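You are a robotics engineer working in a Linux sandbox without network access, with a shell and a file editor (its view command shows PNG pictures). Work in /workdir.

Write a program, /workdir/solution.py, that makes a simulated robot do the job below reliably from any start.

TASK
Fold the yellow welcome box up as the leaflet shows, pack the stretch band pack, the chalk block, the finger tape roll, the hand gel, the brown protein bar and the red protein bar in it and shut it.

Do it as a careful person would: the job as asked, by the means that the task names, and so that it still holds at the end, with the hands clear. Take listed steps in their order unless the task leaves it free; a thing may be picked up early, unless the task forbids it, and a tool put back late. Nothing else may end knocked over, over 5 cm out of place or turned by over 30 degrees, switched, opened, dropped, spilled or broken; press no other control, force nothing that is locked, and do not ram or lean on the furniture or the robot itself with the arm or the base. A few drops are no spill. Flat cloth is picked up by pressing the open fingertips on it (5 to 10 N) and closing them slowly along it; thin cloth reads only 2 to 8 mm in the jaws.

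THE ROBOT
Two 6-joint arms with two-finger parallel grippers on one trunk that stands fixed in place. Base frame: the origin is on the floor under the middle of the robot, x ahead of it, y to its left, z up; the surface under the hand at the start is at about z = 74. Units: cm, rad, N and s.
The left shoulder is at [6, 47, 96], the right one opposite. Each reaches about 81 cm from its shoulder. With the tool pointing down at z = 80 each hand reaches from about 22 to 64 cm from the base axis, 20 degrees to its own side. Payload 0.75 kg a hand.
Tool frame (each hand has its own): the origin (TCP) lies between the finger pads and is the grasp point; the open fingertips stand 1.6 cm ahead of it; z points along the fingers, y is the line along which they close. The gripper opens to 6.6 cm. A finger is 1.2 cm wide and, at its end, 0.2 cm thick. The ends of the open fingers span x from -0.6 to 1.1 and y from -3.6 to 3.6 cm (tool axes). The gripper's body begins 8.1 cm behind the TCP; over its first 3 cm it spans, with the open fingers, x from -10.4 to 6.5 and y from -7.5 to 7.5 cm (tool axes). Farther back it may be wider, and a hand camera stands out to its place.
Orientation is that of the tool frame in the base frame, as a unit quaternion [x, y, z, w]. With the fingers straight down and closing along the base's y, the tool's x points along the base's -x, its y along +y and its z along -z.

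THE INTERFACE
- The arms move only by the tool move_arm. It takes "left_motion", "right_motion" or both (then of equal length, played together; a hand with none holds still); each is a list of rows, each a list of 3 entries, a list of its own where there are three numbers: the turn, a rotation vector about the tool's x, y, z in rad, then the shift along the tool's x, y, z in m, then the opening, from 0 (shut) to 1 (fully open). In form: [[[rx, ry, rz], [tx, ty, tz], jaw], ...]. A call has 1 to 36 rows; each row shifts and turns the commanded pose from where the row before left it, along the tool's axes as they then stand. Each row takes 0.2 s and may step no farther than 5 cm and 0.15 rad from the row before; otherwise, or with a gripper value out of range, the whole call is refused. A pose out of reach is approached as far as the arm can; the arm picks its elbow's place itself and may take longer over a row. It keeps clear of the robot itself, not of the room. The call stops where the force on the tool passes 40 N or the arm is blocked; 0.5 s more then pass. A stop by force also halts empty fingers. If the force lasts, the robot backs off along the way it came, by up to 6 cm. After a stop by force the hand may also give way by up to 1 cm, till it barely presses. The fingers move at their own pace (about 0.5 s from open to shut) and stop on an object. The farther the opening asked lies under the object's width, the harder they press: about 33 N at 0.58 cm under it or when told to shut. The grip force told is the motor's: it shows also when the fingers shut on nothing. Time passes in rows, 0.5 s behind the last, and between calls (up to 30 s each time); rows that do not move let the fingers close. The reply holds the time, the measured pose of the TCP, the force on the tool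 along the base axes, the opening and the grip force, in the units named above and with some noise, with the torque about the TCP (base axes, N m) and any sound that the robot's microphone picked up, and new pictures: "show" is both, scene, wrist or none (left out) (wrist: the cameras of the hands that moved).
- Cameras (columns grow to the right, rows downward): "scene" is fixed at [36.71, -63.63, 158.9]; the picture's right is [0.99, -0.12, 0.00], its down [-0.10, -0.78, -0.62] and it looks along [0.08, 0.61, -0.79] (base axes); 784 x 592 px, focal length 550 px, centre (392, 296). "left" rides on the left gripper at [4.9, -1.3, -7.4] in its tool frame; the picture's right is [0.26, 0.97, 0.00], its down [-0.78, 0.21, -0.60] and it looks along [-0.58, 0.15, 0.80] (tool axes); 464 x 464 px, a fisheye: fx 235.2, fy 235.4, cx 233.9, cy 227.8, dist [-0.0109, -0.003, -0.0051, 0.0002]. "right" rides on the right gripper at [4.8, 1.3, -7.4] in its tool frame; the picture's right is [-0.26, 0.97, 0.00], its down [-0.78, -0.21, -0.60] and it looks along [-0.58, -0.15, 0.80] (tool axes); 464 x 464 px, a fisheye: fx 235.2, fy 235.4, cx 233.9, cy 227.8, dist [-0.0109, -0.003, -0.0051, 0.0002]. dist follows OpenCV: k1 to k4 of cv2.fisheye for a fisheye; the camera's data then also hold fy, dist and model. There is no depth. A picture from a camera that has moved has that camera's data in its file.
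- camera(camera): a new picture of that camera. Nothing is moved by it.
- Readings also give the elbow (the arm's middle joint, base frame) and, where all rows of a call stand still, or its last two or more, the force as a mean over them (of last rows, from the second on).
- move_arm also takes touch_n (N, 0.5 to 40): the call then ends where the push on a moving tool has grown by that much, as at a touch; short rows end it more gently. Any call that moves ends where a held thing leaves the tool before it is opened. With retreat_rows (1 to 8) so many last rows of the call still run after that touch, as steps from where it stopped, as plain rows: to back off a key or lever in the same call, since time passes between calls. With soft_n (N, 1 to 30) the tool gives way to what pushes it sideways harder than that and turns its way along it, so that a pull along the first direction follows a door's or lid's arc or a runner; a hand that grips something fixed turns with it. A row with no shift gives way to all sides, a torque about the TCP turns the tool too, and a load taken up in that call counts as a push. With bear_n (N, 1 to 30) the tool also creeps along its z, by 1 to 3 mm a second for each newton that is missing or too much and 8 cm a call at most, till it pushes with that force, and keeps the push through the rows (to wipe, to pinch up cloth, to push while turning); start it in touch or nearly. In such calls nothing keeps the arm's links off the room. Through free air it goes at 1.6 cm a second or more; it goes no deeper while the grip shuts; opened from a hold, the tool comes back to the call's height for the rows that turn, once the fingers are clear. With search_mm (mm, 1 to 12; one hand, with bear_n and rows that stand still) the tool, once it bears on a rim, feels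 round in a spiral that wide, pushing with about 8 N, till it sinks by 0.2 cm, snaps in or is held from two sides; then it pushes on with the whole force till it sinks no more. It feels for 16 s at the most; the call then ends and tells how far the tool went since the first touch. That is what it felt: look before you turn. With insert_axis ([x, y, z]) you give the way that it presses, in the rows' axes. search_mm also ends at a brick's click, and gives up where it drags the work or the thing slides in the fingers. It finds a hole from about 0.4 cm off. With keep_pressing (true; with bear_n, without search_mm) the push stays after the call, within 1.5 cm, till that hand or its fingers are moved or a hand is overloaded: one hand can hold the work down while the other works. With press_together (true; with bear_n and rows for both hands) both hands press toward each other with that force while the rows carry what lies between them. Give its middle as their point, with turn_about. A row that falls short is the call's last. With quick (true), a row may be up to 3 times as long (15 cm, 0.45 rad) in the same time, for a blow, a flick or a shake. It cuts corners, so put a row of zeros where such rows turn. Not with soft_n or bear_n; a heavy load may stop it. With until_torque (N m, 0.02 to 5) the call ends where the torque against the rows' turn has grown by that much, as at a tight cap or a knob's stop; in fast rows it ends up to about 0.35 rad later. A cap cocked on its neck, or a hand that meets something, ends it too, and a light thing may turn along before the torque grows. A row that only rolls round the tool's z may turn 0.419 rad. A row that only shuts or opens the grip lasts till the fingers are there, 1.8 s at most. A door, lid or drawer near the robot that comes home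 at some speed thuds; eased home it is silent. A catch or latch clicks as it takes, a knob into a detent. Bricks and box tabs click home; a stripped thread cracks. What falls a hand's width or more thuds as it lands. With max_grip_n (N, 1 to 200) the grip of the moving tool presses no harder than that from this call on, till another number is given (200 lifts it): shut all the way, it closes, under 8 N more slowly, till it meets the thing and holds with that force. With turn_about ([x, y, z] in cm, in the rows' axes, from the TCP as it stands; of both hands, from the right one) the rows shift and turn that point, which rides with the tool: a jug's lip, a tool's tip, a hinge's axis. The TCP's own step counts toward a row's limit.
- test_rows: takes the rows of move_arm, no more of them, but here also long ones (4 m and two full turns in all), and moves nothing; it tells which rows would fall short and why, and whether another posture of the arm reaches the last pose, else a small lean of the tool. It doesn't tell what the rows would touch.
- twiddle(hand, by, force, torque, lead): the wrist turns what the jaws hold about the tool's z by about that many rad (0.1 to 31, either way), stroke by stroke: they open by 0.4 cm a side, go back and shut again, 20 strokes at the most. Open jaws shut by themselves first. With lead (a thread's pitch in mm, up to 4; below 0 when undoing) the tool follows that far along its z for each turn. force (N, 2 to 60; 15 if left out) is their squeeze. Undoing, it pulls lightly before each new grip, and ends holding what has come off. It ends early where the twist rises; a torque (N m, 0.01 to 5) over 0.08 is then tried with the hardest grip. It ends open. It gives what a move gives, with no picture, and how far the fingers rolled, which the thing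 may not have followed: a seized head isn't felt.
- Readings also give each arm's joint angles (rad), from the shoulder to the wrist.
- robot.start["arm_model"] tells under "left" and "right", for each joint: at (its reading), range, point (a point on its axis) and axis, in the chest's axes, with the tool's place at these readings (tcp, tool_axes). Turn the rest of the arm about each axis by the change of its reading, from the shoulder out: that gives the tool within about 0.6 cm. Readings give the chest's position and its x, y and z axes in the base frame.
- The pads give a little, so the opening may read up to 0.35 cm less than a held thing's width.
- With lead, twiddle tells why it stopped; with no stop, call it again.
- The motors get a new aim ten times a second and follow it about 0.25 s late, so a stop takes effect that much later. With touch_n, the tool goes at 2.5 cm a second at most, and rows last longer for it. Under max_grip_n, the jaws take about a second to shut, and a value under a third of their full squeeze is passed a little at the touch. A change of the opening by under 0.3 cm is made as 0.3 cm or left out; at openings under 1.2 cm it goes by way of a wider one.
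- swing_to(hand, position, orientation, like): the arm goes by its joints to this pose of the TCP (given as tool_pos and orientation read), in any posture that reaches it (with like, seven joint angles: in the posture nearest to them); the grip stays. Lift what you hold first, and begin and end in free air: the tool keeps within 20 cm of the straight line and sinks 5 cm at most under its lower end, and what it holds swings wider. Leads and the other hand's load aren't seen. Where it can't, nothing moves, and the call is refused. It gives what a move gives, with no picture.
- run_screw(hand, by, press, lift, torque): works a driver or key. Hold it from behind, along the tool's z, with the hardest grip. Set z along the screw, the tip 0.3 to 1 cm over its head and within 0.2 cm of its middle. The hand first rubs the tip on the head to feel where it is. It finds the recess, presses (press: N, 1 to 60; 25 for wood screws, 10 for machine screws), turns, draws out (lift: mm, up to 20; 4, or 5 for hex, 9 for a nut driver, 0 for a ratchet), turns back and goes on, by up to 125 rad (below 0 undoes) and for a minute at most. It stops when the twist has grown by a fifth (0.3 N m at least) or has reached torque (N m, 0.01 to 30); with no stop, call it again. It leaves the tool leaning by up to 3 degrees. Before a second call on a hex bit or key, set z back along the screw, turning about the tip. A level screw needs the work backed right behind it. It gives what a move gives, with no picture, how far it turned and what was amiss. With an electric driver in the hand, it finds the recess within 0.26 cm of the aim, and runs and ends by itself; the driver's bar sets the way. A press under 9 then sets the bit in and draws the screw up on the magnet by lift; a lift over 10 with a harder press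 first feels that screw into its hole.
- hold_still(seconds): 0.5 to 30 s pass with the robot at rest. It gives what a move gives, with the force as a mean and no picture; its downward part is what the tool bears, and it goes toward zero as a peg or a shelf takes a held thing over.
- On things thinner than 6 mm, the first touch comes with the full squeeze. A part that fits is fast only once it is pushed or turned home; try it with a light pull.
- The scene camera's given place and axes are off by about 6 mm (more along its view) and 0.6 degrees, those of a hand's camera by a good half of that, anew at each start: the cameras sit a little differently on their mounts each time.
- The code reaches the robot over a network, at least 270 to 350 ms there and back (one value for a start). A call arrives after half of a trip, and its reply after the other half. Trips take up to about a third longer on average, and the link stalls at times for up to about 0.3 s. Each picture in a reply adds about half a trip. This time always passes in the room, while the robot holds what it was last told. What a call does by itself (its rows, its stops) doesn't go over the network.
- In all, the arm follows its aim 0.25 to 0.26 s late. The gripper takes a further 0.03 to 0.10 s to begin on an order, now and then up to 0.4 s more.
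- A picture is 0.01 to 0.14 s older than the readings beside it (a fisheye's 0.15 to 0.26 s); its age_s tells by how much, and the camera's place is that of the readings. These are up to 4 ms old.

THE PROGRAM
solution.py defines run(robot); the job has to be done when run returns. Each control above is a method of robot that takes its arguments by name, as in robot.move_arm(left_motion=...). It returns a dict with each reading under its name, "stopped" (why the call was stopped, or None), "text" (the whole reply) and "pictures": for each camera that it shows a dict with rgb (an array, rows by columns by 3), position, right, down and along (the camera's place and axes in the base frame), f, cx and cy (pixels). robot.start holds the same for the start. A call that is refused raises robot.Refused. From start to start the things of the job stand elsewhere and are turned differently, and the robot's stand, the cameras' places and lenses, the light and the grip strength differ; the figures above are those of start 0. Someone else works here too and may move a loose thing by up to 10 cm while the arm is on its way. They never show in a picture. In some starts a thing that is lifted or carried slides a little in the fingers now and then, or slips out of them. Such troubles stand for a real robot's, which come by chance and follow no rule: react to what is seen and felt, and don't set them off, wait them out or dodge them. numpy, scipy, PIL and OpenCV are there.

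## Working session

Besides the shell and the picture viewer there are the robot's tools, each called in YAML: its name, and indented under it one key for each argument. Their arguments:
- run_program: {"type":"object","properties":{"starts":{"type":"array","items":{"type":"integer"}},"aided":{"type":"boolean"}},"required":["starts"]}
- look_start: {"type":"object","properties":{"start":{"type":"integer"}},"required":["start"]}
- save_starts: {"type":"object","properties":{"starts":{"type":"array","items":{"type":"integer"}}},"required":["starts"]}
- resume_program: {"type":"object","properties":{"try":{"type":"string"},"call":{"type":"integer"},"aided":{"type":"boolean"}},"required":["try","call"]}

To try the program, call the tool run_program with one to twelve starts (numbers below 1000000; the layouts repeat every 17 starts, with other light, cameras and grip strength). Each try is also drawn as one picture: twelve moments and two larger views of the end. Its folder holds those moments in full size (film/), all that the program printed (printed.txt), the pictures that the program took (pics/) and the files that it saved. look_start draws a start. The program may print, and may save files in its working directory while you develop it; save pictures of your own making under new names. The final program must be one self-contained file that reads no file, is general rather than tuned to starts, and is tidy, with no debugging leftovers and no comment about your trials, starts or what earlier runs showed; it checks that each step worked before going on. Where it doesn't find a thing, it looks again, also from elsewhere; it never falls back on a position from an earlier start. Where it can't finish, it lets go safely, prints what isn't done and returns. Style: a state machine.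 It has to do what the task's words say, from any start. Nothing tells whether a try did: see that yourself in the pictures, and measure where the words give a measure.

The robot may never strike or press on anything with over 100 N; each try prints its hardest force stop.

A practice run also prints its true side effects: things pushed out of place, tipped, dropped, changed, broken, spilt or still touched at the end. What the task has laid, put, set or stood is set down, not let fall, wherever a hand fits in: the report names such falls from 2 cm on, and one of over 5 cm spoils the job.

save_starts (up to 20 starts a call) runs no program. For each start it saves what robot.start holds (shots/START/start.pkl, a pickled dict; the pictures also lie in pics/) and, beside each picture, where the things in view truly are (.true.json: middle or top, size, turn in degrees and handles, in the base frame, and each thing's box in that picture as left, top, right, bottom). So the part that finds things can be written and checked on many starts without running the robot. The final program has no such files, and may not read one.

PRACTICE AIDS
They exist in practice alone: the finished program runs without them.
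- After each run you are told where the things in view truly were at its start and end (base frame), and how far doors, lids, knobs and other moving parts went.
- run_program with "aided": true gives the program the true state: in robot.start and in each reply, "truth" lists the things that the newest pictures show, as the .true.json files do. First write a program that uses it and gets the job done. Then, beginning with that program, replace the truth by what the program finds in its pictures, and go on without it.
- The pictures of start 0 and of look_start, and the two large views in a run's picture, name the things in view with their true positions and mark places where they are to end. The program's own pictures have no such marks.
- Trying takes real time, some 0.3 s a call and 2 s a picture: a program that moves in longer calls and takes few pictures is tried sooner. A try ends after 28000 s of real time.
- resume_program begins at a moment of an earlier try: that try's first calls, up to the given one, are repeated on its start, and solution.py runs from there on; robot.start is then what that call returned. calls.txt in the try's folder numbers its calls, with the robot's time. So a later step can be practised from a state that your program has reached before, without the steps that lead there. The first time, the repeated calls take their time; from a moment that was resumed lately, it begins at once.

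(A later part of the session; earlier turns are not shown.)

```bash
cd /workdir && cat dev/sight.py dev/dbg.py dev/e8.py dev/e9.py
```

```text
class View:
    """A picture with its camera."""

    def __init__(self, picture):
        self.rgb = np.asarray(picture['rgb'])
        self.eye = np.array(picture['position'], float)
        self.R = Rotation.from_matrix(np.stack([picture[k] for k in ('right', 'down', 'along')], 1)).as_matrix()
        self.focal = np.array([picture['f'], picture.get('fy', picture['f'])])
        self.centre = np.array([picture['cx'], picture['cy']])
        self.lens = picture['dist'] if picture.get('model') == 'fisheye' else None
        smooth = cv2.GaussianBlur(self.rgb.astype(np.float32), (0, 0), 0.8)
        self.light = smooth[..., :2].mean(-1)
        self.card = self.card_map(smooth)

    def card_map(self, smooth):
        """+1 where a pixel shows card, -1 where it shows something else, 0 where it is too dark to tell."""
        r, g, b = np.moveaxis(smooth, -1, 0) + 1
        yellow = np.clip((0.52 - b / self.light.clip(1)) / 0.1, -1, 1)
        yellow = np.minimum(yellow, np.clip((0.19 - np.abs(g / r - 0.8)) / 0.05, -1, 1))
        return (yellow * np.clip((self.light - 45) / 25, 0, 1)).astype(np.float32)

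    def bend(self, angle):
        return angle * (1 + sum(k * angle ** (2 * n + 2) for n, k in enumerate(self.lens)))

    def project(self, points):
        d = (points - self.eye) @ self.R
        r = np.maximum(np.linalg.norm(d[..., :2], axis=-1), 1e-9)
        if self.lens is None:
            scale = 1 / np.maximum(d[..., 2], 1e-3)
        else:
            scale = self.bend(np.minimum(np.arctan2(r, d[..., 2]), 1.5)) / r
        return self.centre + self.focal * d[..., :2] * scale[..., None]

    def rays(self, pixels):
        xy = (pixels - self.centre) / self.focal
        r = np.maximum(np.linalg.norm(xy, axis=-1), 1e-9)
        angle = np.arctan(r) if self.lens is None else np.minimum(r, 1.4)
        for _ in range(0 if self.lens is None else 5):
            angle = np.minimum(angle + r - self.bend(angle), 1.5)
        return np.concatenate([xy * (np.sin(angle) / r)[..., None], np.cos(angle)[..., None]], -1) @ self.R.T

    def shows(self, pixels, margin=4):
        inside = ((pixels > margin) & (pixels < np.array(self.light.shape[::-1]) - margin)).all(-1)
        return inside if self.lens is None else inside & (np.linalg.norm(pixels - self.centre, axis=-1) < 245 - margin)

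    @staticmethod
    def sample(image, pixels):
        pixels = pixels.astype(np.float32)
        return cv2.remap(image, pixels[..., 0], pixels[..., 1], cv2.INTER_LINEAR)


def outline_in(view, box):
    """The points of the box's outline that a view shows against its surroundings."""
    frames = box.frames()
    points, outward, owners = [], [], []
    for name, (R, t) in frames.items():
        flat, normals, _ = EDGES[name]
        facing = np.sign(((view.eye - t) @ R)[2] - CARD / 2)
        points.append((flat + UP * facing * CARD / 2) @ R.T + t)
        outward.append(normals @ R.T)
        owners += [name] * len(flat)
    points, outward, owners = np.vstack(points), np.vstack(outward), np.array(owners)
    along = np.vstack([np.cross(EDGES[name][1], UP) @ R.T for name, (R, t) in frames.items()])
    pixels = view.project(points)
    tangent = view.project(points + along * 0.05) - pixels
    size = np.linalg.norm(tangent, axis=1).clip(1e-6)
    normal = tangent[:, ::-1] * [1, -1] / size[:, None]
    normal *= np.sign(((view.project(points + outward * 0.05) - pixels) * normal).sum(1))[:, None]
    keep = view.shows(pixels)
    for offset, covered in ((7, False), (3, False), (-5, True)):
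        keep &= np.isfinite(box.depth(view.eye, view.rays(pixels + normal * offset), frames)) == covered
    return points[keep], pixels[keep], normal[keep], owners[keep], np.minimum(size[keep] / 0.4, 1.5)


def match_outline(view, pixels, normal, reach):
    """How far along each normal the card ends in the picture, and how clearly."""
    width = max(3, reach // 3)
    steps = np.arange(-reach - width, reach + width + 1)
    line = pixels[:, None] + normal[:, None] * steps[:, None]
    profile = view.sample(view.card, line) * view.shows(line, 0)
    total = np.c_[np.zeros(len(pixels)), np.cumsum(profile, 1)]
    at = np.arange(width, len(steps) - width)
    inside, outside = (total[:, at] - total[:, at - width]) / width, (total[:, at + width + 1] - total[:, at + 1]) / width
    score = (inside - outside) / 2
    best = np.argmax(score - 0.25 * (steps[at] / reach) ** 2, 1).clip(1, len(at) - 2)
    rows = np.arange(len(pixels))
    before, here, after = (score[rows, best + k] for k in (-1, 0, 1))
    fine = np.clip(0.5 * (before - after) / np.minimum(before - 2 * here + after, -1e-3), -0.5, 0.5)
    return steps[at][best] + fine, np.clip((here - 0.55) / 0.25, 0, 1)


LOOSE = (2.0, 2.0, 1.5, 0.06, 0.06, 0.1)
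ON_TABLE = (2.0, 2.0, 0.1, 0.004, 0.004, 0.15)


def fit_outline(view, box, free=(), spread=ON_TABLE, reaches=(40, 30, 22, 15, 10, 7, 5, 4, 4)):
    """Move the box, and the folds that are free, till its outline lies on the one in the picture."""
    box = box.copy()
    prior = np.r_[spread, [0.4] * len(free)]
    moved = np.zeros(len(prior))
    for reach in reaches:
        points, pixels, normal, owners, size = outline_in(view, box)
        if len(points) < 10:
            return box, 0.0, np.diag(prior ** 2)
        miss, clear = match_outline(view, pixels, normal, reach)
        slope = np.stack([((view.project(points + e * 0.01) - pixels) * normal).sum(1) for e in np.eye(3)], 1) / 0.01
        columns = [slope, np.cross(points - box.p, slope)]
        frames = box.frames()
        for name in free:
            R, t = frames[name]
            carried = np.isin(owners, carried_by(name))
            lever = np.cross(R @ PANELS[name].axis, points - (R @ PANELS[name].pivot + t))
            columns.append(((lever * slope).sum(1) * carried)[:, None])
        J, step = np.hstack(columns), np.zeros(len(prior))
        for scale in (reach, reach / 2, reach / 4):
            weight = clear * size / (1 + ((miss - J @ step) / scale) ** 2) ** 2 / (8 * scale ** 2)
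            H = J.T @ (J * weight[:, None]) + np.diag(prior ** -2)
            step = np.linalg.solve(H, J.T @ (weight * miss) - moved / prior ** 2)
        moved += step
        box.R, box.p = rot(step[3:6]) @ box.R, box.p + step[:3]
        for name, angle in zip(free, step[6:]):
            box.folds[name] += np.degrees(angle)
    seen = np.abs(view.sample(view.card, (pixels - normal * 5)[None]) * view.sample(view.card, (pixels + normal * 5)[None]))[0] > 0.5
    agree = (clear > 0.3) & (np.abs(miss) < 2.5)
    return box, (agree & seen).sum() / max(seen.sum(), 10), np.linalg.inv(H)


def carried_by(name):
    return [name] + [n for key, panel in PANELS.items() if panel.parent == name for n in carried_by(key)]


FINGER_END = np.array([[1.16, 1.03, 0.1], [0.95, 0.0, 1.6], [-0.1, 0.0, 1.6], [-0.61, 0.13, 0.1]])


def find_mount(picture, arm):
    """How far the hand camera sits from its given place (tool axes), told by the open fingertips; None if unseen."""
    view = View(picture)
    R, p = arm.told
    view.eye, view.R = (view.eye - p) @ R, R.T @ view.R
    light = cv2.GaussianBlur(view.rgb.max(-1).astype(np.float32), (0, 0), 0.7) + 20
    shifts = np.stack(np.meshgrid(*[np.arange(-28, 28.1, 0.5)] * 2), -1).reshape(-1, 1, 2)
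    slopes, found = [], []
    for side in (-1, 1):
        corners = (FINGER_END + [0, arm.opening / 2, 0]) * [1, side, 1]
        points = np.vstack([np.linspace(a, b, 10)[1:-1] for a, b in zip(corners[:-1], corners[1:])])
        pixels = view.project(points)
        along = view.project(points + np.repeat(np.diff(corners, axis=0), 8, 0) * 0.01) - pixels
        normal = along[:, ::-1] * [-side, side] / np.linalg.norm(along, axis=1)[:, None]
        outside, inside = (view.sample(light, pixels + shifts + normal * k) for k in (1.2, -1.2))
        contrast = (outside - inside).mean(1)
        best = np.argmax(contrast)
        if np.percentile(np.log(outside[best] / inside[best]), 20) < 0.3:
            return None
        found.append(shifts[best, 0])
        slopes.append(np.stack([(view.project(points - e * 0.1) - pixels).mean(0) / 0.1 for e in np.eye(3)], 1))
    return np.linalg.lstsq(np.vstack(slopes), np.concatenate(found), rcond=None)[0]


def flat_box(x, y, yaw, folds=None):
    return Box(spin(UP, yaw), [x, y, TABLE], folds)


def calibrate(arms, sightings, box):
    """Joint offsets and camera turns from fits (arm, joint angles, box, covariance) of the blank lying still."""
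    spread = np.r_[np.tile(np.radians([0.9, 0.6, 0.6, 2.5, 2.0, 2.5, 0.35, 0.35, 0.35]), 2), 5, 5, 20]
    weights = [np.linalg.cholesky(np.linalg.inv(C[:6, :6] / 4 + np.diag([0.06] * 3 + [0.002] * 3) ** 2)).T
               for _, _, _, C in sightings]

    def misses(x):
        x = x * spread
        true = flat_box(box.p[0] + x[18], box.p[1] + x[19], box.yaw + x[20])
        out = [x / spread]
        for (arm, q, seen, _), weight in zip(sightings, weights):
            own = x[9 * arms.index(arm):][:9]
            (R0, p0), (R1, p1) = arm.kin.forward(q), arm.kin.forward(q + own[:6])
            turn = R0 @ rot(own[6:]).T @ R1.T
            out.append(weight @ np.r_[seen.p - p0 - turn @ (true.p - p1), rotvec(seen.R @ true.R.T @ turn.T)])
        return np.concatenate(out)

    x = least_squares(misses, np.zeros(21), loss='soft_l1').x * spread
    for k, arm in enumerate(arms):
        arm.offset, arm.camera_turn = x[9 * k:9 * k + 6], rot(x[9 * k + 6:9 * k + 9])
    return flat_box(box.p[0] + x[18], box.p[1] + x[19], box.yaw + x[20])

import pickle, copy
np.set_printoptions(precision=2, suppress=True, linewidth=200)
LOG=[]; TRUTH={}; MARKS={}; BASE=[0]
def short(n): return n.replace('yellow welcome box','').strip().replace('right ','near ').replace('left ','far ').replace('wall top','rim').replace(' wall','').replace('lid flap','tuck').replace('lid ','')
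def N(): return '#%d'%(BASE[0]+len(LOG))
_take=Rig.take
def _t(self,reply):
    if reply is not self.reply:
        LOG.append(dict(reply,aim={a.name:a.aim for a in self.arms},cmd={a.name:a.command for a in self.arms},cal={a.name:(a.offset,a.camera_shift,a.camera_turn) for a in self.arms}))
        if 'truth' in reply: TRUTH.update({short(t['name']):t for t in reply['truth']})
        if reply['stopped']: print(N(),'STOP',reply['stopped'][:120])
        for l in reply['text'].split('\n'):
            if 'sound' in l or 'heard' in l or 'out of reach' in l: print(N(),l[-110:])
    return _take(self,reply)
Rig.take=_t
def dump(g):
    pickle.dump([g.robot.start]+LOG,open('log.pkl','wb')); pickle.dump(MARKS,open('marks.pkl','wb'))
def mark(h,name):
    MARKS[name]=copy.deepcopy(dict(call=BASE[0]+len(LOG),truth=TRUTH,box=(h.box.R,h.box.p,h.box.folds),
        holder=h.holder and h.holder.name,extra={k:v for k,v in h.__dict__.items() if k not in('rig','left','right','box','holder')},
        arms=[({k:v for k,v in a.__dict__.items() if k!='kin'},a.kin.__dict__) for a in h.rig.arms]))
    print('MARK',name,N())
def restore(robot,m,cls=None):
    h=object.__new__(cls or Hands); g=h.rig=object.__new__(Rig); g.robot=robot; g.reply=robot.start; arms=[]
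    for d,k in m['arms']:
        a=object.__new__(Arm); a.__dict__.update(d); a.kin=object.__new__(Kinematics); a.kin.__dict__.update(k); arms.append(a)
    g.arms=tuple(arms); g.left,g.right=h.left,h.right=arms; h.box=Box(*m['box']); h.__dict__.update(m['extra']); TRUTH.update(m['truth']); BASE[0]=m['call']
    h.holder=m['holder'] and getattr(h,m['holder'])
    return h
def from_log(robot,run,i,call):
    log=pickle.load(open('/workdir/runs/%s/log.pkl'%run,'rb')); live=robot.start
    class Fake: start=log[0]
    h=Hands(Fake); g=h.rig; g.robot=robot; g.reply=live
    for e in log[:i+1]:
        if 'truth' in e: TRUTH.update({short(t['name']):t for t in e['truth']})
        if 'box' in e: h.box=flat_box(*e['box'][0][:2],e['box'][1],e['box'][2])
    for a in g.arms:
        a.offset,a.camera_shift,a.camera_turn=log[i]['cal'][a.name]; a.read(live); a.command=log[i]['cmd'][a.name]; a.lost=False; a.jaw=6.6 if a.opening>6 else a.opening; a.rebase()
    BASE[0]=call
    return h
def say(a,msg=''):
    print(N(),a.name[0],msg,'d',a.p-a.aim[1],'F',np.round(a.force),'op',a.opening,'SHORT %.1f'%a.short if getattr(a,'short',0)>0.05 else '')
def angles(g,msg=''):
    t={short(t['name']):t for t in g.reply.get('truth',[])}; b=t.get('')
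    print('   T',msg,b and '%.1f %.1f %.0f/%d'%(*b['centre'][:2],(b['yaw']+360)%360-180,b['tilt']),' '.join('%s=%.0f'%(''.join(w[0] for w in k.split()) if ' ' in k else k,v['now']) for k,v in sorted(t.items()) if 'now' in v and abs(v['now'])>0.7))
def true_box(T=None):
    T=TRUTH if T is None else {short(t['name']):t for t in T}; b=T['']
    return flat_box(*b['centre'][:2],b['yaw']+180,{k:T[k]['now'] if k in T and 'now' in T[k] else 0.0 for k in PANELS})
def note(*a): print(N(),*[np.round(x,2) if isinstance(x,float) else x for x in a])
def peek(h,msg='',arm=None):
    h.rig.go(arm or h.left,Pose(load=(arm or h.left).load),show='both'); angles(h.rig,msg)
_look=Hands.look
def _l(s,a,free=()):
    q,C=_look(s,a,free); b=s.box
    print('   V',b.p[:2],'%.1f q %.2f'%(b.yaw,q),{k:round(b.folds[k]) for k in free},'sd',np.sqrt(np.diag(C))[:2],np.round(np.degrees(np.sqrt(np.diag(C))[5:]),1),end=''); angles(s.rig)
    LOG[-1]['box']=(b.p,b.yaw,dict(b.folds))
    if USE_TRUE_FOLDS:
        for k in b.folds:
            if k in TRUTH and 'now' in TRUTH[k]: b.folds[k]=TRUTH[k]['now']
    return q,C
Hands.look=_l
USE_TRUE_FOLDS=True
VERBOSE=True
def resume(robot,run,name): return restore(robot,pickle.load(open('/workdir/runs/%s/marks.pkl'%run,'rb'))[name])
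def place(h,x,y,yaw,spots):
    for k in range(3):
        if np.linalg.norm(h.box.p[:2]-[x,y])<1.2 and abs(h.box.yaw-yaw)<4: break
        h.drag(flat_box(x,y,yaw,h.box.folds),spots); h.look(h.right)
RH=[(3,-5),(1,-5),(4,-3),(5,-5)]
def run(robot):
    h=Hands(robot); g=h.rig; L,R=g.arms; h.box=true_box(robot.start['truth'])
    try:
        h.calibrate()
        place(h,42.5,-5,-18,{L:(-3,12),R:(0,-22)})
        h.park(L); mark(h,'placed')
        h.fold_flap(R,'far side',[3,5,0],[(-4,3),(-6,3),(-4,5),(-6,5)],140); h.look(R); mark(h,'far')
        h.fold_flap(L,'near side',[3,5,0],RH,140); h.look(L); mark(h,'near')
        h.fold_ear(L,'near front ear',RH,115); h.look(L)
        h.fold_ear(L,'far front ear',RH,115); h.look(L); mark(h,'ears')
    finally: dump(g)
def trial(h,A,name,along,tilt,lean,Nn,press,width=5.5):
    g=h.rig; hinge=Hinge(h.box,name); Rr,outer=hinge.tool(A,-tilt,lean)
    def P(angle,N,out=0,down=0):
        tip=hinge.point(along,width+out,angle,0.15)
        return touching(Rr,tip,6.6,outer,hinge.radial(angle+90)*hinge.torque(angle,0)/width*(N>0)-hinge.radial(angle)*N-UP*down)
    h.go(A,raised(P(0,0,1.0),0.7)); h.go(A,P(0,0,1.0,2),P(0,4,0,2),step=0.7); z0=A.p[2]
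    h.go(A,P(0,4,0,press),rest=2); z1=A.p[2]
    h.go(A,P(0,Nn,0,press),P(0,Nn,0,2))
    out=[]
    for a in (5,10,15,22,30):
        h.go(A,P(a,Nn),show='wrist'); out.append(round(TRUTH[name]['now']))
        if out[-1]<1: break
    h.go(A,P(a,0,1.2),step=0.8,show='wrist'); print(N(),name,'tilt',tilt,'lean',lean,'N',Nn,'press',press,'sink %.2f'%(z0-z1),out,'rest',TRUTH[name]['now'])
    return TRUTH[name]['now']>1
def run(robot):
    h=resume(robot,'018_start0','placed'); g=h.rig; L,R=g.arms
    try:
        for A,name,spots,lean in ((R,'far side',[(-4,3)],25),(L,'near side',[(3,-3)],10)):
            poses=lambda along,tilt,lean,count: h.sweep_poses(A,name,140,along,tilt,lean,5.5,count)
            h.prepare(A,name,[(3,4,lean)],poses,lambda *o:0,spots,carried_by(name)); h.look(A)
            for tilt,press in ((4,2),(4,14),(0,14),(8,22),(-4,14)):
                if trial(h,A,name,3,tilt,lean,5.5,press): break
            h.lift(A)
    finally: dump(g)
```

View /workdir/start0/pics/000_scene.png

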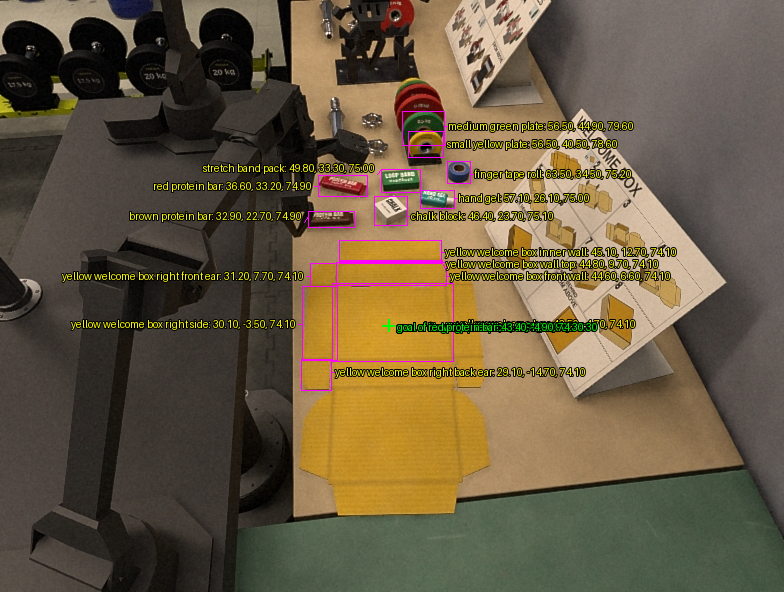

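```bash
cd /workdir && ls; ls runs; cat off.py vl.py mont.py crop.py; ls v | head -30; cat runs/025_start0/printed.txt | head -60
```

```text
__pycache__
an1.py
an10.py
an11.py
an2.py
an3.py
an4.py
an5.py
an6.py
an7.py
an8.py
an9.py
crop.py
dev
mk.sh
mont.py
off.py
pics
runs
shots
solution.py
start0
tl.py
v
vl.py
002_start0
003_start0
004_start0
004_start3
005_start0
005_start12
006_start0
007_start0
008_start0
009_start3
010_start0
011_start0
012_start0
013_start0
014_start0
015_start0
016_start0
017_start0
018_start0
019_start0
020_start0
021_start0
022_start0
023_start0
024_start0
025_start0
# offline: load the built solution and a marked state, without a robot
import sys
exec(open('/workdir/solution.py').read())
class NoRobot: start={}
def load(run,name): return resume(NoRobot,run,name)
import pickle,glob,time
for f in ('motion','box','sight'): exec(open('/workdir/dev/%s.py'%f).read())
np.set_printoptions(precision=2,suppress=True,linewidth=200)
def true_box(T,folds=None):
    b=[t for t in T if t['name']=='yellow welcome box'][0]
    return Box(spin(UP,b['yaw']+180),[*b['centre'][:2],74.0],folds)
def draw(view,box,col=(255,0,0),im=None,s=1):
    im=cv2.resize(view.rgb,None,fx=s,fy=s,interpolation=cv2.INTER_CUBIC) if im is None else im
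    for p in outline_in(view,box)[1]: cv2.circle(im,tuple(int(round((c+.5)*s-.5)) for c in p),1,col,-1)
    return im
def grid(ims,cols,out='/workdir/v/a.png'):
    ims=list(ims)
    while len(ims)%cols: ims.append(np.zeros_like(ims[0]))
    cv2.imwrite(out,np.vstack([np.hstack(ims[k:k+cols]) for k in range(0,len(ims),cols)])[...,::-1])
import sys,cv2,numpy as np,glob,os
def mont(files,cols,out='v/a.png',w=None,gam=1.0):
    ims=[]
    for f in files:
        im=cv2.imread(f)
        if w: im=cv2.resize(im,(w,int(im.shape[0]*w/im.shape[1])),interpolation=cv2.INTER_AREA)
        im=(255*(im/255.)**gam).astype(np.uint8)
        cv2.putText(im,os.path.basename(f)[:-4],(4,14),0,0.5,(255,255,255),1)
        ims.append(im)
    H=max(i.shape[0] for i in ims); W=max(i.shape[1] for i in ims)
    ims=[np.pad(i,((0,H-i.shape[0]),(0,W-i.shape[1]),(0,0))) for i in ims]
    while len(ims)%cols: ims.append(np.zeros_like(ims[0]))
    cv2.imwrite(out,np.vstack([np.hstack(ims[k:k+cols]) for k in range(0,len(ims),cols)]))
if __name__=='__main__':
    d=sorted(glob.glob('runs/%s*'%sys.argv[1]))[-1]; cols=int(sys.argv[2]); w=int(sys.argv[3]) or None
    fs=[]
    for a in sys.argv[4:]:
        fs+=sorted(glob.glob(d+'/'+(a if '/' in a else 'pics/'+a)+'*.png'))
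    mont(fs,cols,w=w,gam=0.8)
import sys,cv2,numpy as np,glob,os
d=sorted(glob.glob('runs/%s*'%sys.argv[1]))[-1]; cam=sys.argv[2]; x0,y0,x1,y1=map(int,sys.argv[3].split(',')); s=float(sys.argv[4]); cols=int(sys.argv[5])
fs=sorted(glob.glob(d+'/pics/*_%s.png'%cam)); ims=[]
for i in sys.argv[6].split(','):
    f=fs[int(i)]; im=cv2.resize(cv2.imread(f)[y0:y1,x0:x1],None,fx=s,fy=s,interpolation=cv2.INTER_CUBIC)
    im=(255*(im/255.)**0.8).astype(np.uint8); cv2.putText(im,os.path.basename(f)[:-4],(4,14),0,0.5,(255,255,255),1); ims.append(im)
while len(ims)%cols: ims.append(np.zeros_like(ims[0]))
cv2.imwrite('v/a.png',np.vstack([np.hstack(ims[k:k+cols]) for k in range(0,len(ims),cols)]))
a.png
leaf.png
leaf6.png
r.png
sheet0.png
sheet1.png
sheet2.png
#35 far side right (3, 4, 25) 2.37
#36 hold left ((-4, 3), 34, 0) 1.78
   V [43.15 -5.45] -16.0 q 1.00 {} sd [0.09 0.24] [0.3]   T  43.4 -5.1 -16/0 
#48 far side tilt 4 lean 25 N 5.5 press 2 sink -0.00 [2, 7, 10, 0] rest 0.0
#57 far side tilt 4 lean 25 N 5.5 press 14 sink 0.05 [1, 5, 10, 0] rest 0.0
#65 far side tilt 0 lean 25 N 5.5 press 14 sink 0.06 [1, 4, 0] rest 0.5
#75 far side tilt 8 lean 25 N 5.5 press 22 sink 0.08 [3, 4, 9, 15, 22] rest 4.6
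#76 near side left (3, 4, 10) 2.26
#78 hold right ((3, -3), 46, 25) 1.76
#79 as the arm can: row 10 (row 10: the arm can't take that pose from this posture; short by 4.2 cm and 0.017 rad)
Traceback (most recent call last):
  File "solution.py", line 1049, in run
    h.prepare(A,name,[(3,4,lean)],poses,lambda *o:0,spots,carried_by(name)); h.look(A)
    ~~~~~~~~~^^^^^^^^^^^^^^^^^^^^^^^^^^^^^^^^^^^^^^^^^^^^^^^^^^^^^^^^^^^^^^
  File "solution.py", line 839, in prepare
    self.hold(self.other(arm), spots, way)
    ~~~~~~~~~^^^^^^^^^^^^^^^^^^^^^^^^^^^^^
  File "solution.py", line 827, in hold
    self.travel(arm, raised(poses(*option)[0], 0.8))
    ~~~~~~~~~~~^^^^^^^^^^^^^^^^^^^^^^^^^^^^^^^^^^^^^
  File "solution.py", line 738, in travel
    self.go(arm, start, halfway, goal, pose, turn=0.14)
    ~~~~~~~^^^^^^^^^^^^^^^^^^^^^^^^^^^^^^^^^^^^^^^^^^^^
  File "solution.py", line 715, in go
    self.move({arm: way}, **options)
    ~~~~~~~~~^^^^^^^^^^^^^^^^^^^^^^^
  File "solution.py", line 712, in move
    raise Setback('an arm was stopped')
<run_path>.Setback: an arm was stopped
```

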